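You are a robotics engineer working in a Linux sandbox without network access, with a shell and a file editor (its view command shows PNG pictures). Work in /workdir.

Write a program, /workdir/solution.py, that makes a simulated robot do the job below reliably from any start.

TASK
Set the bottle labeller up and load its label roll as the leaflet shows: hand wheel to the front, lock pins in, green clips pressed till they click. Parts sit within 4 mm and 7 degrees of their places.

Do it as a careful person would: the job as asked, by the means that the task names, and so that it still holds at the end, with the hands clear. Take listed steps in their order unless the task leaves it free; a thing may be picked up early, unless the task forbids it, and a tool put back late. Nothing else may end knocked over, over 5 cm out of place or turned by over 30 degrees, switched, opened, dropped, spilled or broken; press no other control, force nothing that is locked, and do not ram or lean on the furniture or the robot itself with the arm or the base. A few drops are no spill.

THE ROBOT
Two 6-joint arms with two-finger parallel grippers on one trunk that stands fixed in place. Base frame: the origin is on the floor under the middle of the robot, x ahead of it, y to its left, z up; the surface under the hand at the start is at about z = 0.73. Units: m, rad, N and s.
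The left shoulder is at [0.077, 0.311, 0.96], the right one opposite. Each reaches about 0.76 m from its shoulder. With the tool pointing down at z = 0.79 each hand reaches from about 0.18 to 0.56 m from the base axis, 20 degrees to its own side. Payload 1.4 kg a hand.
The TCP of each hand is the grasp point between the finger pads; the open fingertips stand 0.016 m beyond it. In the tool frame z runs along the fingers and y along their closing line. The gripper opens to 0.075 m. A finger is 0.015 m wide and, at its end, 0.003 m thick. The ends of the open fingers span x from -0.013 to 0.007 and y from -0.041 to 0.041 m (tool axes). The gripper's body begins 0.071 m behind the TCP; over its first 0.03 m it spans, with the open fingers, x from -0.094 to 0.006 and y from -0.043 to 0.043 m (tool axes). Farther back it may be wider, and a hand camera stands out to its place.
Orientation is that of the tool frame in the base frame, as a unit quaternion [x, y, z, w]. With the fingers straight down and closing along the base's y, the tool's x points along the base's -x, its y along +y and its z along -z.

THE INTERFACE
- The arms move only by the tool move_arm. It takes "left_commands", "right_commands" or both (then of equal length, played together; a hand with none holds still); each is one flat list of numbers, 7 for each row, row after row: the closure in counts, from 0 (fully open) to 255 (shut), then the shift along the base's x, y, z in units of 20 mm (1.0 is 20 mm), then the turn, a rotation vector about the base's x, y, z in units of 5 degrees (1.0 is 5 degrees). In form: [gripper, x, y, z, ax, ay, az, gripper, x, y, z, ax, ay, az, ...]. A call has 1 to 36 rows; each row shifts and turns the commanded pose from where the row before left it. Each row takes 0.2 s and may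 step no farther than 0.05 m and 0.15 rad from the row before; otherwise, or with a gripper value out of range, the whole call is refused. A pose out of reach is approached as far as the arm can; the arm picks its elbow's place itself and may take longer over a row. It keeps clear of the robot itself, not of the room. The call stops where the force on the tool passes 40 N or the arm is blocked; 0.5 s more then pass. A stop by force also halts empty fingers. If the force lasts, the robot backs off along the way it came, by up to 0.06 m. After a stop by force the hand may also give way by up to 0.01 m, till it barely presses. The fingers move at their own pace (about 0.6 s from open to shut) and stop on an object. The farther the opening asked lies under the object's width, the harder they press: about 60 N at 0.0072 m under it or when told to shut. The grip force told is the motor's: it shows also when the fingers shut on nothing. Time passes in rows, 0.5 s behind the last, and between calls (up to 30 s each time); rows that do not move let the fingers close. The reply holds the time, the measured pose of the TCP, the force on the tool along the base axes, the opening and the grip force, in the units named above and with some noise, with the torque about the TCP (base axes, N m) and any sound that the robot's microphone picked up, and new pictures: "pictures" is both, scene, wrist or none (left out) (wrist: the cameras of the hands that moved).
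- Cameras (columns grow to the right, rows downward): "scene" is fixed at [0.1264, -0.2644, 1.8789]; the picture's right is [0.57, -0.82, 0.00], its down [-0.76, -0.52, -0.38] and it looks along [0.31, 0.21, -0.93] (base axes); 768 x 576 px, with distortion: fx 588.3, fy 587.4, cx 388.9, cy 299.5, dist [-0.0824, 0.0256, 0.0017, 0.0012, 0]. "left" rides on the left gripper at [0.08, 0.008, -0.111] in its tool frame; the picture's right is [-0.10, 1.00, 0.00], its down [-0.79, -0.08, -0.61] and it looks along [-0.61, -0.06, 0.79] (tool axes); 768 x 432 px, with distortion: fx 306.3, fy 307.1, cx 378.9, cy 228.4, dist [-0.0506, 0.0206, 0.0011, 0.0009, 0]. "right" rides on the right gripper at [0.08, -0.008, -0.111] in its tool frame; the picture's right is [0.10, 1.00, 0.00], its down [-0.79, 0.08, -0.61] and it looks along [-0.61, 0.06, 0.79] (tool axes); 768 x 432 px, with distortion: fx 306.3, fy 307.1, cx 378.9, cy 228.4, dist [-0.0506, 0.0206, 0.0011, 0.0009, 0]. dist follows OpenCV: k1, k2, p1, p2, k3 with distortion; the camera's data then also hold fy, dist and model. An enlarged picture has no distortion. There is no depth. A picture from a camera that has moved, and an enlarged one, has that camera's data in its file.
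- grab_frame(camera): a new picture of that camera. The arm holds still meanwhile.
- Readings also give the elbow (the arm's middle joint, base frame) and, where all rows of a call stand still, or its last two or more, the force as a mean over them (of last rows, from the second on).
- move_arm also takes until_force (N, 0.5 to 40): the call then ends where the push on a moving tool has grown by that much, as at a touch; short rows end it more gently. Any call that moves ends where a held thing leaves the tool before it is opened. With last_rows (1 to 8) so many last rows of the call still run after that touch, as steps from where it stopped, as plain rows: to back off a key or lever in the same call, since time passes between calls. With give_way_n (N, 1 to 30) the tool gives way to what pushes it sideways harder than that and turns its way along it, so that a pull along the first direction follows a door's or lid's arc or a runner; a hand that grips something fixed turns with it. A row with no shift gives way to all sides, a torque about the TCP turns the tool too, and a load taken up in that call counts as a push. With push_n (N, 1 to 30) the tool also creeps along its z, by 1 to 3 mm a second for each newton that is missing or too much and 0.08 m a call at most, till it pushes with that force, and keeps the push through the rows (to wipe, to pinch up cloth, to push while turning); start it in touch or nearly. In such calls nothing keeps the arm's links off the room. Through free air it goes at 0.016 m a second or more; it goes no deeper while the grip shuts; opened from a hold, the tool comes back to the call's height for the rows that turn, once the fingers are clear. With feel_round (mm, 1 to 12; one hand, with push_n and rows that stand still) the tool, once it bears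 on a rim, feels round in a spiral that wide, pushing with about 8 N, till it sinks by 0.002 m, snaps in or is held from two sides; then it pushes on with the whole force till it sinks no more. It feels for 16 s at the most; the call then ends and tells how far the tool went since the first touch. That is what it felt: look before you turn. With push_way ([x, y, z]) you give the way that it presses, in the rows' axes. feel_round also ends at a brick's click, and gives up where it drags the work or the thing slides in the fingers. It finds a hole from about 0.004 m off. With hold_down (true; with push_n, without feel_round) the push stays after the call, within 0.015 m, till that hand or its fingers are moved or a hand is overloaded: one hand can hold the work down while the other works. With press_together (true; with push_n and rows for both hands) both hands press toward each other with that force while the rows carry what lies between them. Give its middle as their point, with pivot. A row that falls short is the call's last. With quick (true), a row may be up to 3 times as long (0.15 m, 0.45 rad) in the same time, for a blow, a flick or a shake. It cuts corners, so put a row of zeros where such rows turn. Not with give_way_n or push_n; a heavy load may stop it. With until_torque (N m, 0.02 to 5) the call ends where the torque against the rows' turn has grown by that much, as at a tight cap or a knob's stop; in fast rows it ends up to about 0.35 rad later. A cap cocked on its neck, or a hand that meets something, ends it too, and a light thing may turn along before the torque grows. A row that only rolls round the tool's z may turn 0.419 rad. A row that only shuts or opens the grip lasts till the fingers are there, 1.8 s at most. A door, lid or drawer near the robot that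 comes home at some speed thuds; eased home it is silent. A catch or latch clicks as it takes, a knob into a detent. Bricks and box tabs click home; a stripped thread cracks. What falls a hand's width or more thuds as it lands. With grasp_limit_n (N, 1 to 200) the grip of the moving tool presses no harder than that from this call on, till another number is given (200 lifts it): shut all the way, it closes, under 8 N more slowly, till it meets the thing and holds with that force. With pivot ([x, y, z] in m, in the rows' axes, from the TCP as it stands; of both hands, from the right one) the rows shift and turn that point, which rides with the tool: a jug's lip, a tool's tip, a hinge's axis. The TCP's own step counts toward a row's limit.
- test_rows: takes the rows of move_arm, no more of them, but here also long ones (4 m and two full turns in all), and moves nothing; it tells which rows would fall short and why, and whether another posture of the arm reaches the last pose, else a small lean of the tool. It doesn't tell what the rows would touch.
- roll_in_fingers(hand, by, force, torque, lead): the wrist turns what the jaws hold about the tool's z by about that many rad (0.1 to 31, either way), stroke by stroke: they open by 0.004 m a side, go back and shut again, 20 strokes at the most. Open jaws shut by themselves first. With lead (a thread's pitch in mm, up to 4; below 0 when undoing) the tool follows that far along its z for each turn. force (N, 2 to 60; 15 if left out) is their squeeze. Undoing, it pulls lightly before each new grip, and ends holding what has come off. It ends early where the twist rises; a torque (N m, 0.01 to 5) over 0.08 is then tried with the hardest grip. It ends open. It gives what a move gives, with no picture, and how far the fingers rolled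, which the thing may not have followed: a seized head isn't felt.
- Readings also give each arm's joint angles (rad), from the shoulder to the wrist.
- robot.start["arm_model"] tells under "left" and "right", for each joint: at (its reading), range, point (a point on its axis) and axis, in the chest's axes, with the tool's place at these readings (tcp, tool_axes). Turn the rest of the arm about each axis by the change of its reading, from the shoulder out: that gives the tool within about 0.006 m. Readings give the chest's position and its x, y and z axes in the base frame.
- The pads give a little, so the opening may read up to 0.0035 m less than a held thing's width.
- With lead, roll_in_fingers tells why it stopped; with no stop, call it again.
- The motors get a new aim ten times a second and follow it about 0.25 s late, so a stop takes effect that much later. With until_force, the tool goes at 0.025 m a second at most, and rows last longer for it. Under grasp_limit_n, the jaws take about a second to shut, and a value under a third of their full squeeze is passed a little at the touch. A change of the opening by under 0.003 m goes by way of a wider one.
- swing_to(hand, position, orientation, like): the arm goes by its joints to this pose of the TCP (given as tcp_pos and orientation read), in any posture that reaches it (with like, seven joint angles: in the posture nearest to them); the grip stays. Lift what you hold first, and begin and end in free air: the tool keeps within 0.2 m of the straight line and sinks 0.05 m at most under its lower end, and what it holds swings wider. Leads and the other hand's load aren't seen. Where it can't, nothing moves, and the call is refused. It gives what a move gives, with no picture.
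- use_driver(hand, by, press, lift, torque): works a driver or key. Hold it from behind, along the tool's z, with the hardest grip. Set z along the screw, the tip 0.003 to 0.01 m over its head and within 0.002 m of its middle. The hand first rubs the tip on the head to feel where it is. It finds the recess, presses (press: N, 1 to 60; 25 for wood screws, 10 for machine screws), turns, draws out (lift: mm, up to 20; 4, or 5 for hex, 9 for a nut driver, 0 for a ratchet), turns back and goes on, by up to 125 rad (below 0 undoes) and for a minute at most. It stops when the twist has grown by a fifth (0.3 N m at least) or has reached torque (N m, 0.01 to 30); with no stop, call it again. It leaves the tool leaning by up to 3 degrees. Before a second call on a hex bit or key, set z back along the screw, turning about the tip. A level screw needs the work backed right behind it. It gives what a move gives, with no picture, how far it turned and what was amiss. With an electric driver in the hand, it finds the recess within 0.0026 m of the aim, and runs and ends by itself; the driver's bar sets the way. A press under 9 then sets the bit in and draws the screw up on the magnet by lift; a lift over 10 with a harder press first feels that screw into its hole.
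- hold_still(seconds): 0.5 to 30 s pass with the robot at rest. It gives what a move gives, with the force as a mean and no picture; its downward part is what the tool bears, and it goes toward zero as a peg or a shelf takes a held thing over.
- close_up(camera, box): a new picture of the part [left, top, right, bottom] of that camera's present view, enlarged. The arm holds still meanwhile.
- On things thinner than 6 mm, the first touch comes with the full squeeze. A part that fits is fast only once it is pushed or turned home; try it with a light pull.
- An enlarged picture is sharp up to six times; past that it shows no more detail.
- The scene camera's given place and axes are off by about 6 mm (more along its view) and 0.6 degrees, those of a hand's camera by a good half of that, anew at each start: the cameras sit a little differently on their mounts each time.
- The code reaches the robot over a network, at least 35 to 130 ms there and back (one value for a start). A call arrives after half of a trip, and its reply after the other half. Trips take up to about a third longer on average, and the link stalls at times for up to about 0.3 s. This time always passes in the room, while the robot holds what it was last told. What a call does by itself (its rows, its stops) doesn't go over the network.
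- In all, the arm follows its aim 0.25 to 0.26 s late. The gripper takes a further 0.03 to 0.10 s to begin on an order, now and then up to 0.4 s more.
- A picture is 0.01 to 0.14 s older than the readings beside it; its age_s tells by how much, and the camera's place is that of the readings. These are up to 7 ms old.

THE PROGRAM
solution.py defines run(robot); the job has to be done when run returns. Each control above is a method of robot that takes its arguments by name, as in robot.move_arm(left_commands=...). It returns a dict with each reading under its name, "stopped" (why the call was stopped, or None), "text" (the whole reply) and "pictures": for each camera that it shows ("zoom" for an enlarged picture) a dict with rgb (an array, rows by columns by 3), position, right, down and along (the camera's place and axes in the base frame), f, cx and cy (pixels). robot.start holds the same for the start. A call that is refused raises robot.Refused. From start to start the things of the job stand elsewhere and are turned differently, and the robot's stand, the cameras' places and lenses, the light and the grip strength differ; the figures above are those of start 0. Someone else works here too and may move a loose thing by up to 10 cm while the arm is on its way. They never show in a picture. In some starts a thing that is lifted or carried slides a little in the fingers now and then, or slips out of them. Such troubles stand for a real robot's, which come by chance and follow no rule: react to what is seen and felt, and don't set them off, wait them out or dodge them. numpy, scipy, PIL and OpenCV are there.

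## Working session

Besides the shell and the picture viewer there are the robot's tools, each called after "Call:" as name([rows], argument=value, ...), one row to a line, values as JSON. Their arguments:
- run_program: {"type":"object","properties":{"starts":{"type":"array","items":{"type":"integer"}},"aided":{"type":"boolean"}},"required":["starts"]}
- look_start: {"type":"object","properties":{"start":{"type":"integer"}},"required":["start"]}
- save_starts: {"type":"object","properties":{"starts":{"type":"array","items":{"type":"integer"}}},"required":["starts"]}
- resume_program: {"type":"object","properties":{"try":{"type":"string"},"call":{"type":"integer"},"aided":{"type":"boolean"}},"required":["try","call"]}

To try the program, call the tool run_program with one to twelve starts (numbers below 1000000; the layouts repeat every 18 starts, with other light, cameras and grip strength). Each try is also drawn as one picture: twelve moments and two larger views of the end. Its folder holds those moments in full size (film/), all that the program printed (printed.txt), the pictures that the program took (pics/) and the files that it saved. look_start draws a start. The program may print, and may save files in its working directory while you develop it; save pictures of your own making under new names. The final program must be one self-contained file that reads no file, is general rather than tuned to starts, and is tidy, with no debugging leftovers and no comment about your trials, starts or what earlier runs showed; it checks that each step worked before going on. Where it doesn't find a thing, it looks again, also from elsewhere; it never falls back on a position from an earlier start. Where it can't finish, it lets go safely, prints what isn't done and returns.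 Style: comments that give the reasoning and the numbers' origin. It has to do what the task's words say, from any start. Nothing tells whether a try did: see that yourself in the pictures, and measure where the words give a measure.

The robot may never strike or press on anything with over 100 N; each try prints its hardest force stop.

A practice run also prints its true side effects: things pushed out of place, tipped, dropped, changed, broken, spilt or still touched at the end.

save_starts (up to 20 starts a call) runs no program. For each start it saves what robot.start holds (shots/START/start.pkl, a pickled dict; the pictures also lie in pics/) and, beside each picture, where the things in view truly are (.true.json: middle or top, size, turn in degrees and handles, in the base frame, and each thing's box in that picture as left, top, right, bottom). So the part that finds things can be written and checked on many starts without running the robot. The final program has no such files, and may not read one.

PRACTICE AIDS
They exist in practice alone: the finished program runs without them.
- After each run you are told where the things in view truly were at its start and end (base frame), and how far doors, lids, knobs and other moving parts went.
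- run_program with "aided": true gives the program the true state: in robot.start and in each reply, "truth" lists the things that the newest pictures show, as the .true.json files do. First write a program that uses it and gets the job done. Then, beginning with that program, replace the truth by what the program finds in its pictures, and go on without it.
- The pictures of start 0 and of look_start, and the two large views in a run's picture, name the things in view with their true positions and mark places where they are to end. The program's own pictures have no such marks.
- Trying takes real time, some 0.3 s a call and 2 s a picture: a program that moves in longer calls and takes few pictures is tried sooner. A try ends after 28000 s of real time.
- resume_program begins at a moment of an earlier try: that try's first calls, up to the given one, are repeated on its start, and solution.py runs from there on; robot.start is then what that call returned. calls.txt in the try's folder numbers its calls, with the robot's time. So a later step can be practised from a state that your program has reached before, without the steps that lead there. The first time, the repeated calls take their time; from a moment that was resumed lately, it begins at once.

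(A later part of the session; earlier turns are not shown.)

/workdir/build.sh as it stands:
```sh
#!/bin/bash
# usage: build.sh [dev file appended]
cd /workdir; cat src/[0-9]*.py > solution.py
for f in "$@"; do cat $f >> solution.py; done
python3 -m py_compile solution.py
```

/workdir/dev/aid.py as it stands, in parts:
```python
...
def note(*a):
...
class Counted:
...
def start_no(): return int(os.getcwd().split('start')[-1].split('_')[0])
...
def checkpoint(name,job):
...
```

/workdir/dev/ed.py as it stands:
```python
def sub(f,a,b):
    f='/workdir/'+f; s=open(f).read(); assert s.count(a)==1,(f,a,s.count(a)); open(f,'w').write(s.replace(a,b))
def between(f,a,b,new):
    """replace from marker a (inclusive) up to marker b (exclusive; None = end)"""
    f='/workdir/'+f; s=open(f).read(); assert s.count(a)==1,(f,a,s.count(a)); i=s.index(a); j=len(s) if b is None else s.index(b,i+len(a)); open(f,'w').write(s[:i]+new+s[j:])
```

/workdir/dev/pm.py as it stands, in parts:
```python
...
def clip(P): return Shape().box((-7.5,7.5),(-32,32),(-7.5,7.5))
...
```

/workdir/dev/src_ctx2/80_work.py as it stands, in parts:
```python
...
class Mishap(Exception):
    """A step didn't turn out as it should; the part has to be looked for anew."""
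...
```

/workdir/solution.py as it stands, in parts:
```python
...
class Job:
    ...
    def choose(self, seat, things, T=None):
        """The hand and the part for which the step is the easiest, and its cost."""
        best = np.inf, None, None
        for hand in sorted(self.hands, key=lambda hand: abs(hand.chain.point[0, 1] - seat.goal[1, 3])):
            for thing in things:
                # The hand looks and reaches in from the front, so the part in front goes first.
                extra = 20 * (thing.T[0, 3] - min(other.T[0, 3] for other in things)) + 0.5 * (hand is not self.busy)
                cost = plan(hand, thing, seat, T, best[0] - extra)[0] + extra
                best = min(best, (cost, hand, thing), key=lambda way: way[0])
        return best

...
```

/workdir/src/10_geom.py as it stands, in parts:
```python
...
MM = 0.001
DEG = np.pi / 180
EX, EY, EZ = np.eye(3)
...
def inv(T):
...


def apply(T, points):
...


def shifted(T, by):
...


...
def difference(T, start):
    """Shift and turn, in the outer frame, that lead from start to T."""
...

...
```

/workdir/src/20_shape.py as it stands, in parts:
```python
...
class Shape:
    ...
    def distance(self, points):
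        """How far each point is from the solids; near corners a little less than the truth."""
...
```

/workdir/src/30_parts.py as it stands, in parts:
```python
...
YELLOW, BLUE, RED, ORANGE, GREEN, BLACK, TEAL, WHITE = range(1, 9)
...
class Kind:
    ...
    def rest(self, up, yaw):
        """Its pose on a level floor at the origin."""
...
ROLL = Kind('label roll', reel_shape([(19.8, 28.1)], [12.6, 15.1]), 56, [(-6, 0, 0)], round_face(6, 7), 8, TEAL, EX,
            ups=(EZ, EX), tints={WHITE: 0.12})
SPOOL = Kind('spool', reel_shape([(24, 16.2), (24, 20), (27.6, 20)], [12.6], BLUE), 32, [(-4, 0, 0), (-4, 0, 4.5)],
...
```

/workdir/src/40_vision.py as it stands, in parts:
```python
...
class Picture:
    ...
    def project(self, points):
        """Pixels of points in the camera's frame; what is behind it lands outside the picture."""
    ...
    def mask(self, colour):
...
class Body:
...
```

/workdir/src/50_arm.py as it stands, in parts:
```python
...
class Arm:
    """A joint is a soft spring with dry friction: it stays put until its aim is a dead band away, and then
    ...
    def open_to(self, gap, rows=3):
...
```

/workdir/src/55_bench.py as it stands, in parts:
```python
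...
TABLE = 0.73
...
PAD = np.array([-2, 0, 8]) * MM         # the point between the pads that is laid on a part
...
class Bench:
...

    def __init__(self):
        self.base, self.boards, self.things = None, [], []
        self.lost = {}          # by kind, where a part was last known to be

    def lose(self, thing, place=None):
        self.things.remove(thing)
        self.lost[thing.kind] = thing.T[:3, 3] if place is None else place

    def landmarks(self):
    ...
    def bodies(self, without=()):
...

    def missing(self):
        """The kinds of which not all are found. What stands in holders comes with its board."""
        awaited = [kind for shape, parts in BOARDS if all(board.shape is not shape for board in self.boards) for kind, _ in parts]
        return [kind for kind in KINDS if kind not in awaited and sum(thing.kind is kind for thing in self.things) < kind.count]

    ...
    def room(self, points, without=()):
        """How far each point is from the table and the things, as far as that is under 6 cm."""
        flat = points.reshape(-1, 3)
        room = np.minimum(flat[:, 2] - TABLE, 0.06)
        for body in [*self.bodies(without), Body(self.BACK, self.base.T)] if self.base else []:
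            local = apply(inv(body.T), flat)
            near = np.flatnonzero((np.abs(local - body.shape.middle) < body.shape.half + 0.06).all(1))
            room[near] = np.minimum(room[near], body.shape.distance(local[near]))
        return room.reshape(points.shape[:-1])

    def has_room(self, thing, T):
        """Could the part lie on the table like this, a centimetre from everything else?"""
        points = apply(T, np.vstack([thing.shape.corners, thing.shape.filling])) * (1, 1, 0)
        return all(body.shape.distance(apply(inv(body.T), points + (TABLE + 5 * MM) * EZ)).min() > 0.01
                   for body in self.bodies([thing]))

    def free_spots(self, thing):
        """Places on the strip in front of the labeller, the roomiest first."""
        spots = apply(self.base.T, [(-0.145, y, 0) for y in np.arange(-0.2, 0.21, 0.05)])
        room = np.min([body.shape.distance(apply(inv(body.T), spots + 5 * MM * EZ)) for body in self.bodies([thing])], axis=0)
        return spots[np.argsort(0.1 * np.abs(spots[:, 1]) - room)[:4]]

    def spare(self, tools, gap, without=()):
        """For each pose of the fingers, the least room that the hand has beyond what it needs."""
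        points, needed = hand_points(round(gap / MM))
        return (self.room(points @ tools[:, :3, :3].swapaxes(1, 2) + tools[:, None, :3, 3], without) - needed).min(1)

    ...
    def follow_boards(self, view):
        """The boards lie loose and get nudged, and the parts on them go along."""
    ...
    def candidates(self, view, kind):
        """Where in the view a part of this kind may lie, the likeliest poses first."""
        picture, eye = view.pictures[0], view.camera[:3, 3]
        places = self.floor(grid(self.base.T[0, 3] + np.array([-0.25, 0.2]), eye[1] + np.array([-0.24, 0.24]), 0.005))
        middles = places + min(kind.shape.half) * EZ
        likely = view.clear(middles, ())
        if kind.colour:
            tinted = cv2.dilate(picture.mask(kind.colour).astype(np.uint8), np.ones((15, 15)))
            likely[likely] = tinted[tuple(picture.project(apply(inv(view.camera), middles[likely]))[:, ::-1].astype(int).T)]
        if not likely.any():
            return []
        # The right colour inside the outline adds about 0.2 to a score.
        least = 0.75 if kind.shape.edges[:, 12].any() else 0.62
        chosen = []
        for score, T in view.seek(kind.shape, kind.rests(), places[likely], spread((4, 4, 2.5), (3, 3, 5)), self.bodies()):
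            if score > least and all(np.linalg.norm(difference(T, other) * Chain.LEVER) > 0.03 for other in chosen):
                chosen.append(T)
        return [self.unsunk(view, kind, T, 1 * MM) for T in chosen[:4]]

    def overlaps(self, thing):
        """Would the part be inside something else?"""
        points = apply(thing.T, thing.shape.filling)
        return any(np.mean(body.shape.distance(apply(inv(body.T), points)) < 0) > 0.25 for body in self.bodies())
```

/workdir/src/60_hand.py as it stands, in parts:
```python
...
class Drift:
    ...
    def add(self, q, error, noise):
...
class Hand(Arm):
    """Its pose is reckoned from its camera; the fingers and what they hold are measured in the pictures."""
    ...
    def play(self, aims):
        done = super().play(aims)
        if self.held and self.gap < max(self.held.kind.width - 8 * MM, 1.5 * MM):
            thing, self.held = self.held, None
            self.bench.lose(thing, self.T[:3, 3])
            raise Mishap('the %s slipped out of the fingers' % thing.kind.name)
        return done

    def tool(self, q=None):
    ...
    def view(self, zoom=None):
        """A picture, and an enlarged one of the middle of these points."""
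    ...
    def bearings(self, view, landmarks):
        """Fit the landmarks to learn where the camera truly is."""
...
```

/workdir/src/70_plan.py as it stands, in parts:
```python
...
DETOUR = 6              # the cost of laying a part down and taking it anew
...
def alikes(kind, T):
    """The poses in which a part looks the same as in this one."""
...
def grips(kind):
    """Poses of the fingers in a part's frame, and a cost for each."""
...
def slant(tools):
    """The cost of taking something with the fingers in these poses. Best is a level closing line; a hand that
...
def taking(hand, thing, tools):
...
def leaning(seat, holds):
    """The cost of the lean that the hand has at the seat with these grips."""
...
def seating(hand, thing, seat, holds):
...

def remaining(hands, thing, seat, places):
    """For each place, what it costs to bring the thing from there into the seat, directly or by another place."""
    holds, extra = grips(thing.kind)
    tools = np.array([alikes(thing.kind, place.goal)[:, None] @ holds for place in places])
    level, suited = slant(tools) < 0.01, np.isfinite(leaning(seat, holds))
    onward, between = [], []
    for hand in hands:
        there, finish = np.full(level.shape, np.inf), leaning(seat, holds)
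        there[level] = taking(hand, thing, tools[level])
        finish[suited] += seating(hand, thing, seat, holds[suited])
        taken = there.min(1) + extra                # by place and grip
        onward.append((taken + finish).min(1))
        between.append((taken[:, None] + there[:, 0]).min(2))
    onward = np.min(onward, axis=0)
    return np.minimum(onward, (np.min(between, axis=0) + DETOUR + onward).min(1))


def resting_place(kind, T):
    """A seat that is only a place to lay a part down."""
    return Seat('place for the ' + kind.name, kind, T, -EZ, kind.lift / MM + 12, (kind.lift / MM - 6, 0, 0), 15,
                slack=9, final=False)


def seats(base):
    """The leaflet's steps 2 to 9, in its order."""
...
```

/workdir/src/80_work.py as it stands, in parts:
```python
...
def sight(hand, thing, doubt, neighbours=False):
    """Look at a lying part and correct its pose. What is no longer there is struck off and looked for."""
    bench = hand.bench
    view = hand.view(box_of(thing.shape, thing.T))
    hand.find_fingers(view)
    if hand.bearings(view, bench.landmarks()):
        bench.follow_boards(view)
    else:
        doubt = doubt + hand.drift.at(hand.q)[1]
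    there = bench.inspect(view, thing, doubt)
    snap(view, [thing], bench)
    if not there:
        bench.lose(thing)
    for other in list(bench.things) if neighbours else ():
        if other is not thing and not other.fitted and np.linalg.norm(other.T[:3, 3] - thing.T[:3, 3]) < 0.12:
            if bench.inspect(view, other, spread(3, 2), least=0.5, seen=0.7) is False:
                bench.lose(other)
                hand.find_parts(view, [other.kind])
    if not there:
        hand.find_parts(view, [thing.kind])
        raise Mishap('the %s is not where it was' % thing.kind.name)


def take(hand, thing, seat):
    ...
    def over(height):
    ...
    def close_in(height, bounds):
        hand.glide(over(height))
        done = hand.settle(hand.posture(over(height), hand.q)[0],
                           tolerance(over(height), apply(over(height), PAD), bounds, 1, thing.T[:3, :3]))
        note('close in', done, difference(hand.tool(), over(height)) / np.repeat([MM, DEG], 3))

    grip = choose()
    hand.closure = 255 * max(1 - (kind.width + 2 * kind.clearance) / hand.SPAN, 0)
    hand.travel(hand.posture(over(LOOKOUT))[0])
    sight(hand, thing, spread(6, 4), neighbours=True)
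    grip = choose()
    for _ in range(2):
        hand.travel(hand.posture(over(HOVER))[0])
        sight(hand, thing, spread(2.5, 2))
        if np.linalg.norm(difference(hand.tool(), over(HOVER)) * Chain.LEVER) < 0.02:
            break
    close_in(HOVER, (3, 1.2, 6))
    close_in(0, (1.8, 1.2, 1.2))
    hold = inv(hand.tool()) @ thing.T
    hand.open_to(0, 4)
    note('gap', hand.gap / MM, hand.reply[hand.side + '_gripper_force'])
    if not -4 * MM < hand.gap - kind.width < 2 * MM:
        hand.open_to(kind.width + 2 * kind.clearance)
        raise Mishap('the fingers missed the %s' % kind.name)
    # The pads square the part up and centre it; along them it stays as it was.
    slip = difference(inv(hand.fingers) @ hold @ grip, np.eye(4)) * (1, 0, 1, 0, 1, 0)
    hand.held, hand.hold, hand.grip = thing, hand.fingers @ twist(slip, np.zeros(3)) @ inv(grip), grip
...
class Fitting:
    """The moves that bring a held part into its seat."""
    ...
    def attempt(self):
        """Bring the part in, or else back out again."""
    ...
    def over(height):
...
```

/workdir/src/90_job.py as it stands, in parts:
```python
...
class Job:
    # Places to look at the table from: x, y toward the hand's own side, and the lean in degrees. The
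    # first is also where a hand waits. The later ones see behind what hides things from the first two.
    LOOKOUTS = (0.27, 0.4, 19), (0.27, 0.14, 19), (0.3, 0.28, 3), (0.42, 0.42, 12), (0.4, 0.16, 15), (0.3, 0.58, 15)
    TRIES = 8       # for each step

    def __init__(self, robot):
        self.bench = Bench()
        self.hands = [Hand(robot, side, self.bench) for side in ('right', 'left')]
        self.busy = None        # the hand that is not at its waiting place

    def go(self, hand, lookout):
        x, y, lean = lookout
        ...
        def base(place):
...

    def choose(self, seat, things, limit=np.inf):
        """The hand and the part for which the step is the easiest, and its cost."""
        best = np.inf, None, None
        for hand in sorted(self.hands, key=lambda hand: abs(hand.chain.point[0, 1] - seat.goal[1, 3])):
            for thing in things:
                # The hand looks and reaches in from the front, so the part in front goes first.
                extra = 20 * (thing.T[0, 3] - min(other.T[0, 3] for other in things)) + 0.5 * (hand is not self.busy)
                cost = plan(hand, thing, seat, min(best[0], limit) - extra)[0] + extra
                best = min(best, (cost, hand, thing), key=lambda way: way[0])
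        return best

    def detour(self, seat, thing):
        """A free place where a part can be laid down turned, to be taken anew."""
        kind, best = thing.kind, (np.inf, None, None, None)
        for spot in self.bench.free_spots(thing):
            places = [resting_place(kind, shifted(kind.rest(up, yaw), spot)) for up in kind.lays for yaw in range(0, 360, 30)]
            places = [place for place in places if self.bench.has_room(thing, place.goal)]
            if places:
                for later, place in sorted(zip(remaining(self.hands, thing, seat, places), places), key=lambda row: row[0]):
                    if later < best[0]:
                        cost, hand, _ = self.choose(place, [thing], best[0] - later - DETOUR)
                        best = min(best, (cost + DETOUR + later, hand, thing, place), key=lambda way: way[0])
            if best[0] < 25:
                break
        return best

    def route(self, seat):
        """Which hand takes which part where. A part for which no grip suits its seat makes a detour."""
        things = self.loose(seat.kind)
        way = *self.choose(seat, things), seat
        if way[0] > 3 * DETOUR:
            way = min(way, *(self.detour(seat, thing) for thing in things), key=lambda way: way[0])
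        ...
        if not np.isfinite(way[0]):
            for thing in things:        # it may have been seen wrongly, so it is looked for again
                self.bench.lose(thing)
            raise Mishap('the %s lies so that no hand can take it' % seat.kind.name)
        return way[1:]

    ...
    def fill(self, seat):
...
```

View /tmp/a.png

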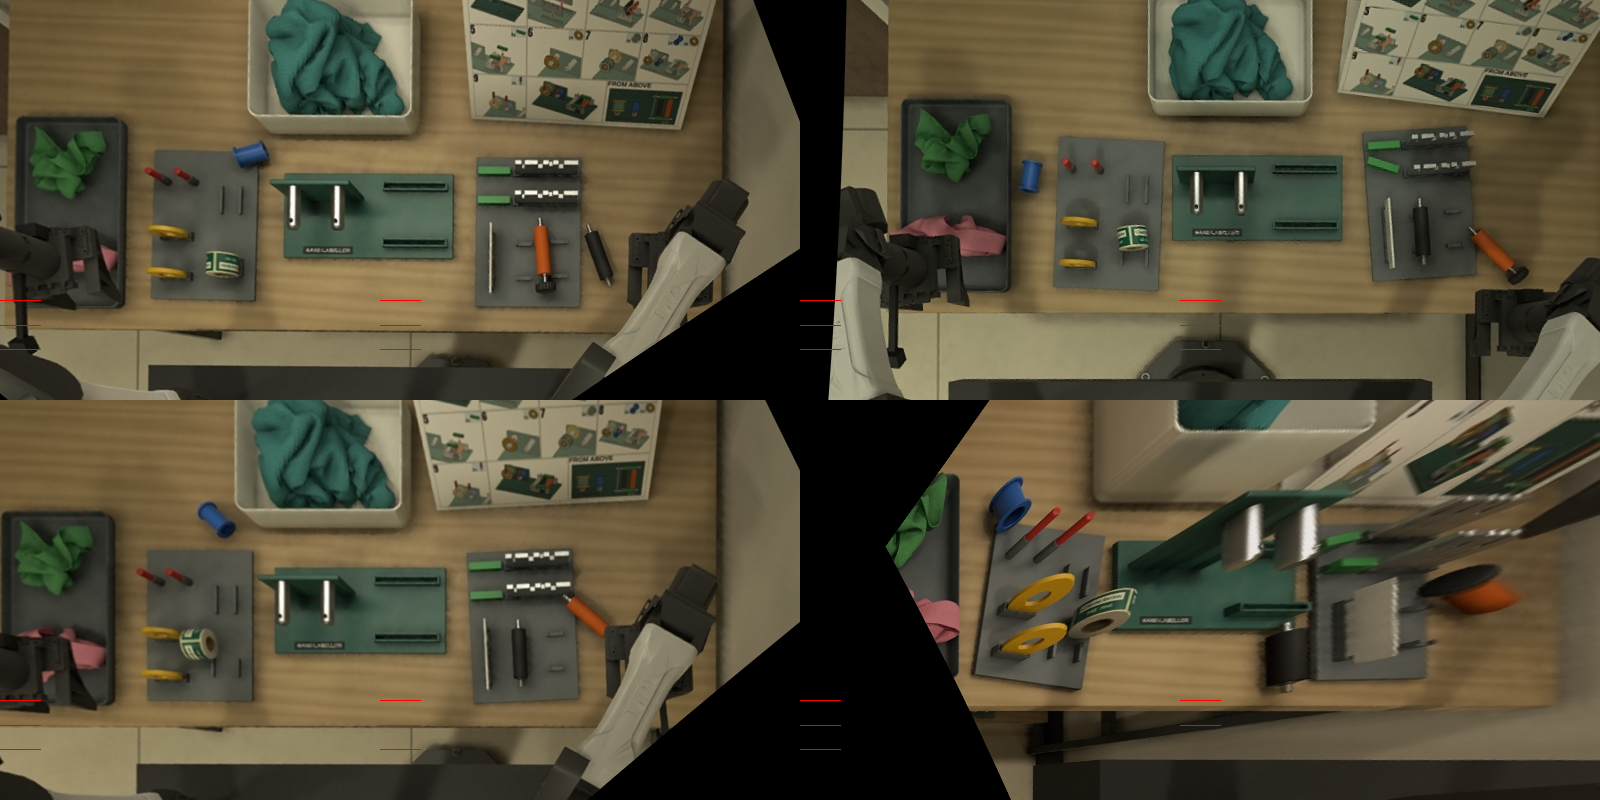

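```bash
cd /workdir; PYTHONPATH=dev python3 - <<'E'
from ed import *
between('src/55_bench.py',"    def has_room(","    def spare(",'''    def has_room(self, thing, T):
        """Could the part lie like this, a centimetre from other things and from the table's front edge?"""
        points = apply(T, np.vstack([thing.shape.corners, thing.shape.filling])) * (1, 1, 0) + (TABLE + 5 * MM) * EZ
        return apply(inv(self.base.T), points)[:, 0].min() > 0.01 - self.FRONT and self.gaps(points, thing).min() > 0.01

    def gaps(self, points, thing):
        return np.min([body.shape.distance(apply(inv(body.T), points)) for body in self.bodies([thing])], axis=0)

    def free_spots(self, thing):
        """Places on the strip in front of the labeller, the roomiest first."""
        x = -0.1 - np.clip(thing.shape.half.max(), 0.04, 0.06)
        spots = apply(self.base.T, [(x, y, 0) for y in np.linspace(-0.15, 0.15, 5)])
        return spots[np.argsort(0.1 * np.abs(spots[:, 1]) - self.gaps(spots + 5 * MM * EZ, thing))]

''')
sub('src/55_bench.py',"""
    def __init__(self):
        self.base, self.boards""","""    FRONT = 0.235       # from the labeller's middle to the table's edge

    def __init__(self):
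        self.base, self.boards""")
between('src/70_plan.py',"def remaining(","def resting_place",'''def detours(hands, thing, seat, places):
    """For each place, the cost of bringing the thing there and on into the seat, directly or by one more place."""
    holds, extra = grips(thing.kind)
    tools = np.array([alikes(thing.kind, T)[:, None] @ holds for T in (thing.T, *(place.goal for place in places))])
    tried, suited = slant(tools) < 0.01, np.isfinite(leaning(seat, holds))
    tried[0] = np.isfinite(slant(tools[0]))
    onward, between = [], []
    for hand in hands:
        there, finish = np.full(tried.shape, np.inf), leaning(seat, holds)
        there[tried] = slant(tools[tried]) + taking(hand, thing, tools[tried])
        finish[suited] += seating(hand, thing, seat, holds[suited])
        taken = there.min(1) + extra                # by pose and grip
        onward.append((taken[1:] + finish).min(1))
        between.append((taken[:, None] + there[1:, 0]).min(2) + DETOUR)
    onward, between = np.min(onward, axis=0), np.min(between, axis=0)
    return between[0] + np.minimum(onward, (between[1:] + onward).min(1))


''')
between('src/90_job.py',"    def detour(","    def route(",'''    def detour(self, seat, thing):
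        """A free place where a part can be laid down turned, to be taken anew."""
        kind, ways = thing.kind, []
        for spot in self.bench.free_spots(thing):
            places = [resting_place(kind, shifted(kind.rest(up, yaw), spot)) for up in kind.lays for yaw in range(0, 360, 30)]
            places = [place for place in places if self.bench.has_room(thing, place.goal)]
            ways += zip(detours(self.hands, thing, seat, places), places) if places else []
            if any(cost < 4 * DETOUR for cost, _ in ways):
                break
        for cost, place in sorted(ways, key=lambda way: way[0])[:5]:
            first, hand, _ = self.choose(place, [thing])
            if np.isfinite(cost + first):
                return cost, hand, thing, place
        return np.inf, None, None, None

''')
sub('src/90_job.py',"def choose(self, seat, things, limit=np.inf):","def choose(self, seat, things):")
sub('src/90_job.py',"min(best[0], limit) - extra","best[0] - extra")
E
cd dev; (timeout 570 python3 t12.py 3 1 0 1 0 > /tmp/o1 2>&1 &) ; timeout 570 python3 t12.py 2 5 6 0 1 > /tmp/o2 2>&1; cat /tmp/o1 /tmp/o2
```

```text
14 front side plate [-1. -0. -0.] 142 [313.  22.] r c4.6 pick10 put10 [[310.   0.] up[-1.  0.  0.]] r c9.8 pick-25 put65 16s
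13 front side plate [1. 0. 0.] 327 [ 365. -121.] l c12.8 pick35 put-55 [[360. -50.] up[0. 0. 1.]] r c0.0 pick30 put30 20s
13 front side plate [1. 0. 0.] 4 [429. 391.] l c7.8 pick45 put-45 [[360. -50.] up[0. 0. 1.]] r c0.0 pick30 put30 30s
2 rear side plate [1. 0. 0.] 345 [383. -93.] r c13.6 pick40 put-50 [[ 360. -100.] up[0. 0. 1.]] r c0.8 pick25 put25 32s
13 rear side plate [-1. -0. -0.] 17 [ 366. -136.] r c3.8 pick15 put15 [[ 360. -125.] up[-1.  0.  0.]] r c9.6 pick-30 put60 61s
4 rear side plate [-1. -0. -0.] 14 [336. 231.] l c3.8 pick20 put20 [[ 360. -100.] up[-1.  0.  0.]] r c7.2 pick-35 put55 34s
14 front side plate [-1. -0. -0.] 210 [316. -24.] r c8.1 pick10 put10 [[310.  75.] up[-1.  0.  0.]] l c10.5 pick-25 put65 75s
2 front side plate [-1. -0. -0.] 183 [ 356. -156.] r c3.8 pick10 put10 [[ 360. -100.] up[-1.  0.  0.]] r c6.9 pick-35 put55 30s
9 front side plate [-1. -0. -0.] 255 [367. 203.] l c5.8 pick-40 put50 1s
12 rear side plate [1. 0. 0.] 341 [ 372. -114.] l c14.7 pick35 put-55 [[360.  -0.] up[0. 0. 1.]] r c0.0 pick30 put30 26s
2 rear side plate [-1. -0. -0.] 153 [ 373. -156.] r c12.6 pick-30 put60 1s
3 rear side plate [1. 0. 0.] 342 [ 341. -133.] r c5.3 pick10 put10 [[ 360. -125.] up[1. 0. 0.]] r c7.8 pick45 put-45 [[ 360. -125.] up[0. 0. 1.]] r c0.0 pick25 put25 33s
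15 rear clip [1. 0. 0.] 156 [404. -62.] r c3.9 pick20 put20 [[ 380. -150.] up[1. 0. 0.]] r c6.3 pick-40 put50 262s
2 rear clip [1. 0. 0.] 348 [406. -87.] r c3.8 pick15 put15 [[ 380. -100.] up[1. 0. 0.]] r c10.7 pick-40 put50 108s
11 rear clip [1. 0. 0.] 232 [367.  13.] r c6.1 pick-0 put-0 [[380. -25.] up[1. 0. 0.]] r c10.7 pick-40 put50 33s
15 front clip [1. 0. 0.] 122 [ 383. -227.] r c9.4 pick-30 put60 1s
12 front clip [1. 0. 0.] 14 [408. -35.] l c13.9 pick-30 put60 1s
1 front clip [1. 0. 0.] 162 [378.  96.] r c7.4 pick-5 put-5 [[380. -25.] up[1. 0. 0.]] r c9.7 pick-30 put60 34s
1 rear side plate [1. 0. 0.] 86 [ 363. -177.] r c8.7 pick40 put-50 [[360.  50.] up[0. 0. 1.]] l c0.2 pick30 put30 [[ 360. -175.] up[0. 0. 1.]] r c0.0 pick30 put30 11s
11 rear side plate [-1. -0. -0.] 7 [ 364. -120.] l c4.7 pick35 put35 [[360. -25.] up[-1.  0.  0.]] r c7.8 pick45 put-45 [[360. -25.] up[0. 0. 1.]] r c0.0 pick30 put30 14s
11 rear side plate [-1. -0. -0.] 137 [360. -25.] r c10.4 pick-30 put60 1s
11 front side plate [-1. -0. -0.] 195 [ 386. -158.] r c3.8 pick15 put15 [[360. -25.] up[-1.  0.  0.]] r c7.8 pick45 put-45 [[360. -25.] up[0. 0. 1.]] r c0.0 pick30 put30 14s
7 front side plate [1. 0. 0.] 12 [366. 120.] l c16.1 pick35 put-55 [[360.  50.] up[0. 0. 1.]] r c0.0 pick30 put30 7s
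10 front side plate [1. 0. 0.] 333 [355.  75.] r c3.8 pick15 put15 [[360.  50.] up[1. 0. 0.]] l c9.4 pick35 put-55 [[360.  50.] up[0. 0. 1.]] r c0.0 pick30 put30 13s
```

```bash
cd /workdir; PYTHONPATH=dev python3 - <<'E'
from ed import *
sub('src/30_parts.py',"ups=(EZ, EX), tints={WHITE: 0.12})","ups=(EZ, EX), tints={TEAL: 0.05, WHITE: 0.12})")
sub('src/55_bench.py',"""        self.lost = {}          # by kind, where a part was last known to be

    def lose(self, thing, place=None):
        self.things.remove(thing)
        self.lost[thing.kind] = thing.T[:3, 3] if place is None else place
""","""        self.lost = set()       # the kinds of which a part has gone missing

    def lose(self, thing):
        self.things.remove(thing)
        self.lost.add(thing.kind)
""")
sub('src/60_hand.py',"self.bench.lose(thing, self.T[:3, 3])","self.bench.lose(thing)")
between('src/55_bench.py',"        if kind.colour:\n            tinted","        if not likely.any()","""        if kind.colour:         # within 3 cm, for the middle may be a hole
            away = cv2.distanceTransform((~picture.mask(kind.colour)).astype(np.uint8), cv2.DIST_L2, 3)
            seen = apply(inv(view.camera), middles[likely])
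            likely[likely] = away[tuple(picture.project(seen)[:, ::-1].astype(int).T)] < 0.03 * picture.focal[0] / seen[:, 2]
""")
sub('src/55_bench.py',"""        return any(np.mean(body.shape.distance(apply(inv(body.T), points)) < 0) > 0.25 for body in self.bodies())""",
"""        return any(np.mean(body.shape.distance(apply(inv(body.T), points)) < 0) > 0.25 for body in self.obstacles())""")
sub('src/55_bench.py',"""        for body in [*self.bodies(without), Body(self.BACK, self.base.T)] if self.base else []:""","""        for body in self.obstacles(without):""")
sub('src/55_bench.py',"""    def missing(self):""","""    def obstacles(self, without=()):
        return [*self.bodies(without), Body(self.BACK, self.base.T)] if self.base else []

    def missing(self):""")
sub('src/80_work.py',"""        bench.follow_boards(view)
    else:
""","""        bench.follow_boards(view)
    elif not hand.bearings(view, [thing]):
""")
sub('src/80_work.py',"""        note('close in', done, difference(hand.tool(), over(height)) / np.repeat([MM, DEG], 3))
""","""        note('close in', done, difference(hand.tool(), over(height)) / np.repeat([MM, DEG], 3))
        if np.linalg.norm(apply(hand.tool(), PAD) - apply(over(height), PAD)) > (3.5 * MM + height / 4):
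            raise Mishap('the fingers did not get round the %s' % kind.name)
""")
sub('src/90_job.py',"""(0.4, 0.16, 15), (0.3, 0.58, 15)
    TRIES = 8  ""","""(0.4, 0.16, 15), (0.42, 0, 5),
                (0.3, 0.58, 15))
    TRIES = 10  """)
sub('src/90_job.py',"LOOKOUTS = (0.27","LOOKOUTS = ((0.27")
E
grep -h "^close in False" runs/025_*/log.txt | sed -e 's/[][]/ /g' | awk '{d=sqrt($4*$4+$5*$5+$6*$6); if(d>2.5) print}' | head -20; grep -h "^close in" runs/025_*/log.txt | wc -l
cat > dev/drop.py <<'E'
DROPS={}
_follow=Hand.follow; _run=Fitting.run
def follow(self,postures):
    cut=getattr(self,'cut',None)
    if cut is not None and self.held:
        self.cut=None; n=max(int(cut*len(postures)),1); _follow(self,postures[:n]); note('DROPPING',self.held.kind.name,'at',self.T[:3,3]/MM)
        w=self.held.kind.width; c=self.closure
        self.closure=255*max(1-(w+10*MM)/self.SPAN,0); Arm.play(self,[self.aim]*5); self.closure=c; self.play([self.aim]*5)
        note('NOT DROPPED'); return _follow(self,postures[n-1:])
    return _follow(self,postures)
def frun(self):
    if self.seat.name in DROPS: self.hand.cut=DROPS.pop(self.seat.name)
    return _run(self)
Hand.follow=follow; Fitting.run=frun
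def assemble(self,first):
    steps=seats(self.bench.base.T); rng=np.random.default_rng(start_no()+SEED)
    for k in PICK(start_no()): DROPS[steps[k].name]=rng.uniform(.05,1)
    skip=set()
    for k,seat in enumerate(steps[first:],first):
        if k in skip: continue
        if not self.attempt(seat.name,lambda: self.fill(seat)):
            note('FAILED',seat.name); print('FAILED',seat.name); self.attempt('leaving',self.leave)
            if k<2: skip|={2,3,4,5,6}
            if k==7: skip|={10}
        checkpoint('p_'+seat.name,self)
Job.assemble=assemble; Job.TRIES=6
SEED=0
PICK=lambda s:[(1,5,7,11),(2,6,8,12),(0,3,9,10)][s%3]
@guarded
def run(robot):
    Job(Counted(robot)).run()
E
./build.sh dev/aid.py dev/drop.py
```

```text
close in False   1.  -2.   5.3 -0.2 -0.5 -0.4 
close in False  -0.1  0.2  4.2 -0.4 -0.4 -0.1 
close in False  -2.2 -0.4 -1.9 -0.1 -0.   0.1 
close in False   3.1 -0.7  4.6 -0.2 -0.1  0.1 
close in False  -43.7  16.5  31.8   2.7   6.7  -2.  
close in False  -85.3  37.7  56.1   6.4  13.4  -1.5 
close in False   2.4 -0.7  4.1  0.1 -1.1  0.1 
close in False   0.8 -0.3  2.6 -0.2 -0.   0.  
close in False  -2.9 -1.8  3.  -0.7  0.3 -0.5 
close in False  -1.5 -0.9  3.8 -1.1 -0.  -0.5 
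close in False   3.1 -1.1  4.6 -0.2 -1.5 -0.  
close in False   0.7 -1.4  2.4 -0.4 -0.1 -0.1 
close in False  -2.9 -1.8  2.9 -0.7  0.  -0.5 
close in False   1.7  0.8  4.  -0.3 -0.8  0.2 
312
```

```bash
cd /workdir; for f in runs/025_*/log.txt; do awk -v f=$f '/^route/{r=$0} /^plan/{p=$0} /^close in/{n++; l=$0; gsub(/[][]/," ",l); split(l,a," "); d=sqrt(a[4]^2+a[5]^2+a[6]^2); if(d>2.2 && n%2==0){print substr(f,10,8),r,"|",p,"|",l; g=1}} /^gap/{if(g) print "     ",$0; g=0}' $f; done | sed 's/  */ /g'
```

```text
start10/ route front clip 2.00 right front clip | plan 1.27 30.00 | close in False 1. -2. 5.3 -0.2 -0.5 -0.4 
 gap 62.90 53.70
start11/ route rear clip 1.99 right rear clip | plan 0.79 30.00 | close in False -0.1 0.2 4.2 -0.4 -0.4 -0.1 
 gap 62.90 49.30
start11/ route front clip 0.31 right front clip | plan 0.31 20.00 | close in False -2.2 -0.4 -1.9 -0.1 -0. 0.1 
 gap 63.00 50.40
start14/ route rear clip 0.36 right rear clip | plan 1.02 35.00 | close in False 3.1 -0.7 4.6 -0.2 -0.1 0.1 
 gap 62.80 56.70
start14/ route spool 0.04 left spool | plan 0.04 25.00 | close in False -85.3 37.7 56.1 6.4 13.4 -1.5 
 gap 0.00 41.60
start17/ route front clip 0.67 right front clip | plan 0.85 30.00 | close in False 2.4 -0.7 4.1 0.1 -1.1 0.1 
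 gap 62.80 54.60
start2/l route orange roller 7.52 right orange roller | plan 7.26 15.00 | close in False 0.8 -0.3 2.6 -0.2 -0. 0. 
 gap 27.00 50.70
start2/l route front clip 0.52 right front clip | plan 0.77 30.00 | close in False -2.9 -1.8 3. -0.7 0.3 -0.5 
 gap 62.80 50.60
start4/l route rear clip 0.82 right rear clip | plan 1.06 35.00 | close in False -1.5 -0.9 3.8 -1.1 -0. -0.5 
 gap 0.00 44.00
start5/l route front clip 0.80 right front clip | plan 0.78 30.00 | close in False 3.1 -1.1 4.6 -0.2 -1.5 -0. 
 gap 62.70 52.00
start5/l route spool 2.59 left place for the spool | plan 2.69 25.00 | close in False 0.7 -1.4 2.4 -0.4 -0.1 -0.1 
 gap 31.30 52.10
start7/l route rear clip 1.09 right rear clip | plan 1.34 35.00 | close in False -2.9 -1.8 2.9 -0.7 0. -0.5 
 gap 62.80 53.70
start8/l route rear clip 0.82 right rear clip | plan 1.38 40.00 | close in False 1.7 0.8 4. -0.3 -0.8 0.2 
 gap 62.70 56.80
start9/l route left lock pin 0.04 left left lock pin | plan 0.04 30.00 | close in False -0.6 -2.1 1.2 0.1 -0. -0.4 
 gap 11.80 56.40
```

```bash
cd /workdir; PYTHONPATH=dev python3 - <<'E'
from ed import *
sub('src/80_work.py',"""        if np.linalg.norm(apply(hand.tool(), PAD) - apply(over(height), PAD)) > (3.5 * MM + height / 4):
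            raise Mishap('the fingers did not get round the %s' % kind.name)
""","""        miss = np.linalg.norm(apply(hand.tool(), PAD) - apply(over(height), PAD))
        if miss > 7 * MM:
            raise Mishap('the fingers did not get round the %s' % kind.name)
        return miss
""")
sub('src/80_work.py',"""    close_in(0, (1.8, 1.2, 1.2))
""","""    if close_in(0, (1.8, 1.2, 1.2)) > 2.3 * MM:
        # A finger may have landed on a holder beside the part. Less open, it slips in between.
        hand.open_to(kind.width + 2 * MM)
        close_in(0, (1.8, 2, 1.2))
""")
E
./build.sh dev/aid.py dev/drop.py
```

```text
(no output)
```

Call:
run_program(starts=[14,17,3,4,6,7], aided=true)

```text
start 14: the program ran to its end; ended at 1247 s after 896 calls; force stops 0; side effects: none; picture: runs/030_start14/film.png
truly, at the start (base frame, m): yellow guide disc middle [0.352, 0.443, 0.772], turned -88.0 degrees; yellow guide disc middle [0.432, 0.445, 0.772], turned -88.0 degrees; label roll middle [0.428, 0.364, 0.766], turned -28.0 degrees; blue take-up spool middle [0.309, 0.193, 0.75], turned 71.0 degrees; red lock pin middle [0.541, 0.474, 0.77], turned -88.0 degrees; red lock pin middle [0.543, 0.419, 0.77], turned -88.0 degrees; side plate middle [0.498, -0.281, 0.765], turned -90.0 degrees; side plate middle [0.556, -0.282, 0.765], turned -90.0 degrees; orange drive roller middle [0.378, -0.37, 0.751], turned -18.0 degrees; black roller middle [0.378, -0.238, 0.76], turned -90.0 degrees; white peel plate middle [0.378, -0.174, 0.756], turned -90.0 degrees; green axle clip middle [0.498, -0.178, 0.745], turned -90.0 degrees; green axle clip middle [0.556, -0.179, 0.745], turned -90.0 degrees; reel board middle [0.459, 0.396, 0.748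], turned -88.0 degrees; pink cleaning cloth middle [0.38, 0.673, 0.755]; washing tray middle [0.47, 0.67, 0.742], turned -90.0 degrees
truly, at the end (base frame, m): yellow guide disc middle [0.446, 0.193, 0.814], turned -90.0 degrees; yellow guide disc middle [0.494, 0.193, 0.814], turned -90.0 degrees; label roll middle [0.47, 0.193, 0.814], turned -90.0 degrees; blue take-up spool middle [0.47, 0.11, 0.814], turned 90.0 degrees; red lock pin middle [0.435, 0.193, 0.831], turned -89.0 degrees; red lock pin middle [0.434, 0.11, 0.831], turned -77.0 degrees; side plate middle [0.414, -0.02, 0.767], turned -90.0 degrees; side plate middle [0.526, -0.02, 0.767], turned -90.0 degrees; orange drive roller middle [0.463, -0.048, 0.781], turned 89.0 degrees; black roller middle [0.47, -0.008, 0.781], turned -91.0 degrees; white peel plate middle [0.47, 0.025, 0.781], turned -90.0 degrees; green axle clip middle [0.526, -0.028, 0.797], turned -91.0 degrees; green axle clip middle [0.414, -0.028, 0.797], turned -90.0 degrees; reel board middle [0.459, 0.397, 0.748], turned -88.0 degrees; roller board middle [0.438, -0.246, 0.74], turned -90.0 degrees; pink cleaning cloth middle [0.38, 0.673, 0.755]
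rear side plate: the side plate slipped out of the fingers
orange roller: the orange roller slipped out of the fingers
spool: the spool slipped out of the fingers
outer disc: the guide disc slipped out of the fingers

start 17: the program ran to its end; ended at 1968 s after 1426 calls; force stops 0; side effects: none; picture: runs/030_start17/film.png
truly, at the start (base frame, m): yellow guide disc middle [0.384, 0.225, 0.772], turned -92.0 degrees; yellow guide disc middle [0.464, 0.222, 0.772], turned -92.0 degrees; label roll middle [0.434, 0.119, 0.766], turned 97.0 degrees; blue take-up spool middle [0.557, 0.323, 0.75], turned 82.0 degrees; red lock pin middle [0.575, 0.243, 0.77], turned -92.0 degrees; red lock pin middle [0.573, 0.188, 0.77], turned -92.0 degrees; side plate middle [0.573, -0.482, 0.765], turned -86.0 degrees; side plate middle [0.63, -0.478, 0.765], turned -86.0 degrees; orange drive roller middle [0.411, -0.596, 0.751], turned -44.0 degrees; black roller middle [0.45, -0.447, 0.76], turned -86.0 degrees; white peel plate middle [0.445, -0.383, 0.756], turned -86.0 degrees; green axle clip middle [0.584, -0.374, 0.745], turned -107.0 degrees; green axle clip middle [0.623, -0.375, 0.745], turned -86.0 degrees; pink cleaning cloth middle [0.43, 0.473, 0.755]; washing tray middle [0.52, 0.47, 0.742], turned -90.0 degrees; roller board middle [0.51, -0.451, 0.74], turned -86.0 degrees
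truly, at the end (base frame, m): yellow guide disc middle [0.544, -0.007, 0.814], turned -90.0 degrees; yellow guide disc middle [0.495, -0.007, 0.814], turned 89.0 degrees; label roll middle [0.52, -0.007, 0.814], turned 90.0 degrees; blue take-up spool middle [0.187, 0.005, 0.074], turned 58.0 degrees; red lock pin middle [0.485, -0.089, 0.831], turned -137.0 degrees; red lock pin middle [0.484, -0.007, 0.831], turned -112.0 degrees; side plate middle [0.464, -0.22, 0.767], turned -90.0 degrees; side plate middle [0.576, -0.219, 0.767], turned -90.0 degrees; orange drive roller middle [0.512, -0.248, 0.781], turned -90.0 degrees; black roller middle [0.52, -0.208, 0.781], turned -90.0 degrees; white peel plate middle [0.52, -0.175, 0.781], turned -90.0 degrees; green axle clip middle [0.576, -0.227, 0.797], turned -90.0 degrees; green axle clip middle [0.464, -0.228, 0.797], turned -90.0 degrees; pink cleaning cloth middle [0.43, 0.473, 0.755]; roller board middle [0.509, -0.451, 0.74], turned -86.0 degrees; washing tray middle [0.52, 0.47, 0.742], turned -90.0 degrees
rear side plate: the side plate slipped out of the fingers
orange roller: the orange roller slipped out of the fingers
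rear clip: the green clip did not stay in its place
spool: the spool slipped out of the fingers
spool: the spool was not found
spool: the spool was not found
spool: the spool was not found
spool: the spool was not found
spool: the spool was not found
FAILED spool
outer disc: the guide disc slipped out of the fingers

start 3: the program ran to its end; ended at 2182 s after 1463 calls; force stops 1, the hardest at 52 N; side effects: none; picture: runs/030_start3/film.png
truly, at the start (base frame, m): yellow guide disc middle [0.428, 0.287, 0.772], turned -94.0 degrees; yellow guide disc middle [0.508, 0.281, 0.772], turned -94.0 degrees; label roll middle [0.467, 0.175, 0.766], turned 66.0 degrees; blue take-up spool middle [0.37, -0.001, 0.75], turned -44.0 degrees; red lock pin middle [0.619, 0.297, 0.77], turned -94.0 degrees; red lock pin middle [0.615, 0.242, 0.77], turned -94.0 degrees; side plate middle [0.55, -0.48, 0.765], turned -90.0 degrees; side plate middle [0.608, -0.48, 0.765], turned -90.0 degrees; orange drive roller middle [0.394, -0.592, 0.747], turned -54.0 degrees; black roller middle [0.318, -0.442, 0.744], turned 0.0 degrees; white peel plate middle [0.43, -0.373, 0.756], turned -90.0 degrees; green axle clip middle [0.539, -0.345, 0.745], turned 77.0 degrees; green axle clip middle [0.615, -0.351, 0.745], turned 135.0 degrees; labeller base middle [0.52, -0.125, 0.782], turned -90.0 degrees; roller board middle [0.49, -0.445, 0.74], turned -90.0 degrees; reel board middle [0.529, 0.229, 0.748], turned -94.0 degrees
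truly, at the end (base frame, m): yellow guide disc middle [0.495, -0.007, 0.814], turned 89.0 degrees; yellow guide disc middle [0.544, -0.007, 0.814], turned -90.0 degrees; label roll middle [0.52, -0.007, 0.814], turned 90.0 degrees; blue take-up spool middle [0.176, 0.081, 0.074], turned -66.0 degrees; red lock pin middle [0.484, -0.007, 0.831], turned -102.0 degrees; red lock pin middle [0.388, 0.024, 0.736], turned 151.0 degrees; side plate middle [0.576, -0.22, 0.767], turned -90.0 degrees; side plate middle [0.464, -0.22, 0.767], turned -90.0 degrees; orange drive roller middle [0.512, -0.249, 0.781], turned -90.0 degrees; black roller middle [0.521, -0.208, 0.781], turned 90.0 degrees; white peel plate middle [0.521, -0.175, 0.781], turned -90.0 degrees; green axle clip middle [0.389, -0.116, 0.737], turned 58.0 degrees; green axle clip middle [0.576, -0.228, 0.797], turned 90.0 degrees; pink cleaning cloth middle [0.43, 0.473, 0.755]; roller board middle [0.486, -0.444, 0.74], turned -90.0 degrees; washing tray middle [0.52, 0.47, 0.742], turned -90.0 degrees
front side plate: the side plate slipped out of the fingers
rear clip: the green clip slipped out of the fingers
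front clip: the green clip does not go in
front clip: the right arm was stopped on its way
front clip: the right arm was stopped on its way
front clip: the green clip lies so that it can't be taken for its place
front clip: the green clip is not where it was
FAILED front clip
inner disc: the guide disc slipped out of the fingers
spool: the spool is not where it was
spool: the left arm was stopped on its way
spool: the left arm was stopped on its way
spool: the left arm was stopped on its way
spool: the left arm was stopped on its way
spool: the left arm was stopped on its way
FAILED spool
left lock pin: the lock pin slipped out of the fingers
right lock pin: the fingers missed the lock pin
right lock pin: the fingers missed the lock pin
right lock pin: the fingers missed the lock pin
right lock pin: the fingers did not get round the lock pin
right lock pin: the fingers did not get round the lock pin
FAILED right lock pin

start 4: the program ran to its end; ended at 2659 s after 1786 calls; force stops 0; side effects: none; picture: runs/030_start4/film.png
truly, at the start (base frame, m): yellow guide disc middle [0.427, 0.367, 0.772], turned -88.0 degrees; yellow guide disc middle [0.507, 0.37, 0.772], turned -88.0 degrees; label roll middle [0.495, 0.259, 0.766], turned -50.0 degrees; blue take-up spool middle [0.331, 0.05, 0.75], turned -60.0 degrees; red lock pin middle [0.616, 0.4, 0.77], turned -88.0 degrees; red lock pin middle [0.618, 0.345, 0.77], turned -88.0 degrees; side plate middle [0.55, -0.38, 0.765], turned -90.0 degrees; side plate middle [0.608, -0.38, 0.765], turned -90.0 degrees; orange drive roller middle [0.46, -0.456, 0.752], turned -55.0 degrees; black roller middle [0.372, -0.34, 0.757], turned 90.0 degrees; white peel plate middle [0.43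, -0.273, 0.756], turned -90.0 degrees; green axle clip middle [0.55, -0.277, 0.745], turned -90.0 degrees; green axle clip middle [0.608, -0.277, 0.745], turned -90.0 degrees; labeller base middle [0.52, -0.025, 0.782], turned -90.0 degrees; roller board middle [0.49, -0.345, 0.74], turned -90.0 degrees
truly, at the end (base frame, m): yellow guide disc middle [0.54, 0.093, 0.814], turned -90.0 degrees; yellow guide disc middle [0.499, 0.093, 0.814], turned -89.0 degrees; label roll middle [0.376, 0.1, 0.75], turned -88.0 degrees; blue take-up spool middle [0.518, 0.01, 0.814], turned -90.0 degrees; red lock pin middle [0.484, 0.094, 0.831], turned -113.0 degrees; red lock pin middle [0.604, 0.345, 0.767], turned -87.0 degrees; side plate middle [0.576, -0.12, 0.767], turned -90.0 degrees; side plate middle [0.464, -0.12, 0.767], turned -90.0 degrees; orange drive roller middle [0.512, -0.148, 0.781], turned -90.0 degrees; black roller middle [0.52, -0.108, 0.781], turned 90.0 degrees; white peel plate middle [0.521, -0.075, 0.781], turned -90.0 degrees; green axle clip middle [0.576, -0.128, 0.797], turned -90.0 degrees; green axle clip middle [0.523, -0.208, 0.745], turned -121.0 degrees; pink cleaning cloth middle [0.43, 0.573, 0.755]; roller board middle [0.491, -0.345, 0.74], turned -90.0 degrees; reel board middle [0.534, 0.322, 0.748], turned -87.0 degrees
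black roller: the black roller slipped out of the fingers
black roller: the left arm was stopped on its way
black roller: the left arm was stopped on its way
black roller: the left arm was stopped on its way
black roller: the left arm was stopped on its way
black roller: the left arm was stopped on its way
FAILED black roller
rear clip: the green clip does not go in
front clip: the green clip slipped out of the fingers
front clip: the fingers missed the green clip
front clip: the green clip is not where it was
front clip: the green clip lies so that no hand can take it
front clip: the green clip lies so that no hand can take it
front clip: the green clip lies so that no hand can take it
FAILED front clip
label roll: the label roll slipped out of the fingers
label roll: the left arm was stopped on its way
label roll: the left arm was stopped on its way
label roll: the left arm was stopped on its way
label roll: the left arm was stopped on its way
label roll: the left arm was stopped on its way
FAILED label roll
outer disc: the guide disc did not stay in its place
outer disc: the guide disc did not stay in its place
outer disc: the guide disc did not stay in its place
outer disc: the guide disc did not stay in its place
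outer disc: the guide disc did not stay in its place
right lock pin: the lock pin slipped out of the fingers
right lock pin: the left arm was stopped on its way
right lock pin: the left arm was stopped on its way
right lock pin: the left arm was stopped on its way
right lock pin: the left arm was stopped on its way
right lock pin: the left arm was stopped on its way
FAILED right lock pin

start 6: the program ran to its end; ended at 1327 s after 969 calls; force stops 0; side effects: none; picture: runs/030_start6/film.png
truly, at the start (base frame, m): yellow guide disc middle [0.335, 0.445, 0.772], turned -90.0 degrees; yellow guide disc middle [0.415, 0.445, 0.772], turned -90.0 degrees; label roll middle [0.396, 0.377, 0.766], turned -177.0 degrees; blue take-up spool middle [0.644, 0.353, 0.75], turned -44.0 degrees; red lock pin middle [0.525, 0.47, 0.77], turned -90.0 degrees; red lock pin middle [0.525, 0.415, 0.77], turned -90.0 degrees; side plate middle [0.502, -0.28, 0.765], turned -87.0 degrees; side plate middle [0.56, -0.277, 0.765], turned -87.0 degrees; orange drive roller middle [0.45, -0.384, 0.751], turned 140.0 degrees; black roller middle [0.38, -0.242, 0.76], turned -87.0 degrees; white peel plate middle [0.377, -0.179, 0.756], turned -87.0 degrees; green axle clip middle [0.497, -0.177, 0.745], turned -87.0 degrees; green axle clip middle [0.555, -0.174, 0.745], turned -87.0 degrees; reel board middle [0.44, 0.395, 0.748], turned -90.0 degrees; pink cleaning cloth middle [0.38, 0.673, 0.755]; roller board middle [0.44, -0.248, 0.74], turned -87.0 degrees
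truly, at the end (base frame, m): yellow guide disc middle [0.445, 0.193, 0.814], turned -87.0 degrees; yellow guide disc middle [0.494, 0.193, 0.814], turned -90.0 degrees; label roll middle [0.47, 0.193, 0.814], turned 90.0 degrees; blue take-up spool middle [0.469, 0.11, 0.814], turned -90.0 degrees; red lock pin middle [0.434, 0.193, 0.831], turned -152.0 degrees; red lock pin middle [0.475, 0.345, 0.744], turned 92.0 degrees; side plate middle [0.526, -0.02, 0.767], turned -90.0 degrees; side plate middle [0.414, -0.02, 0.767], turned -90.0 degrees; orange drive roller middle [0.462, -0.048, 0.781], turned 90.0 degrees; black roller middle [0.469, -0.008, 0.781], turned -90.0 degrees; white peel plate middle [0.469, 0.025, 0.781], turned -90.0 degrees; green axle clip middle [0.414, -0.028, 0.797], turned -90.0 degrees; green axle clip middle [0.526, -0.028, 0.797], turned -90.0 degrees; reel board middle [0.44, 0.404, 0.748], turned -89.0 degrees; roller board middle [0.441, -0.248, 0.74], turned -87.0 degrees; pink cleaning cloth middle [0.38, 0.673, 0.755]
front side plate: the side plate slipped out of the fingers
rear clip: the green clip slipped out of the fingers
inner disc: the guide disc slipped out of the fingers
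left lock pin: the lock pin slipped out of the fingers
right lock pin: the fingers missed the lock pin
right lock pin: the fingers missed the lock pin
right lock pin: the fingers missed the lock pin
right lock pin: the fingers missed the lock pin
right lock pin: the fingers missed the lock pin
right lock pin: the fingers missed the lock pin
FAILED right lock pin

start 7: the program did not end by itself; ended at 1334 s after 880 calls; force stops 0; side effects: none; picture: runs/030_start7/film.png
truly, at the start (base frame, m): yellow guide disc middle [0.382, 0.361, 0.772], turned -94.0 degrees; yellow guide disc middle [0.462, 0.356, 0.772], turned -94.0 degrees; label roll middle [0.395, 0.255, 0.766], turned -94.0 degrees; blue take-up spool middle [0.515, 0.329, 0.758], turned -166.0 degrees; red lock pin middle [0.573, 0.374, 0.77], turned -94.0 degrees; red lock pin middle [0.57, 0.319, 0.77], turned -94.0 degrees; side plate middle [0.55, -0.38, 0.765], turned -90.0 degrees; side plate middle [0.608, -0.38, 0.765], turned -90.0 degrees; orange drive roller middle [0.41, -0.479, 0.751], turned -25.0 degrees; black roller middle [0.344, -0.177, 0.744], turned -33.0 degrees; white peel plate middle [0.43, -0.273, 0.756], turned -90.0 degrees; green axle clip middle [0.55, -0.277, 0.745], turned -90.0 degrees; green axle clip middle [0.608, -0.277, 0.745], turned -90.0 degrees; labeller base middle [0.52, -0.025, 0.782], turned -90.0 degrees; reel board middle [0.484, 0.305, 0.748], turned -94.0 degrees; roller board middle [0.49, -0.345, 0.74], turned -90.0 degrees
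truly, at the end (base frame, m): yellow guide disc middle [0.54, 0.093, 0.814], turned -89.0 degrees; yellow guide disc middle [0.462, 0.356, 0.772], turned -94.0 degrees; label roll middle [0.374, 0.141, 0.75], turned -92.0 degrees; blue take-up spool middle [0.515, 0.329, 0.758], turned -166.0 degrees; red lock pin middle [0.573, 0.374, 0.77], turned -94.0 degrees; red lock pin middle [0.57, 0.319, 0.77], turned -94.0 degrees; side plate middle [0.576, -0.12, 0.767], turned -90.0 degrees; side plate middle [0.464, -0.12, 0.767], turned -90.0 degrees; orange drive roller middle [0.513, -0.148, 0.781], turned -90.0 degrees; black roller middle [0.52, -0.109, 0.781], turned -90.0 degrees; white peel plate middle [0.521, -0.075, 0.781], turned -90.0 degrees; green axle clip middle [0.576, -0.128, 0.797], turned -90.0 degrees; green axle clip middle [0.48, -0.139, 0.802], turned -89.0 degrees; pink cleaning cloth middle [0.43, 0.573, 0.755]; roller board middle [0.49, -0.345, 0.74], turned -90.0 degrees; reel board middle [0.484, 0.305, 0.748], turned -94.0 degrees
black roller: the black roller slipped out of the fingers
front clip: the green clip slipped out of the fingers
front clip: the green clip was not found
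front clip: the green clip was not found
front clip: the green clip was not found
front clip: the green clip was not found
front clip: the green clip was not found
FAILED front clip
label roll: the label roll slipped out of the fingers
```

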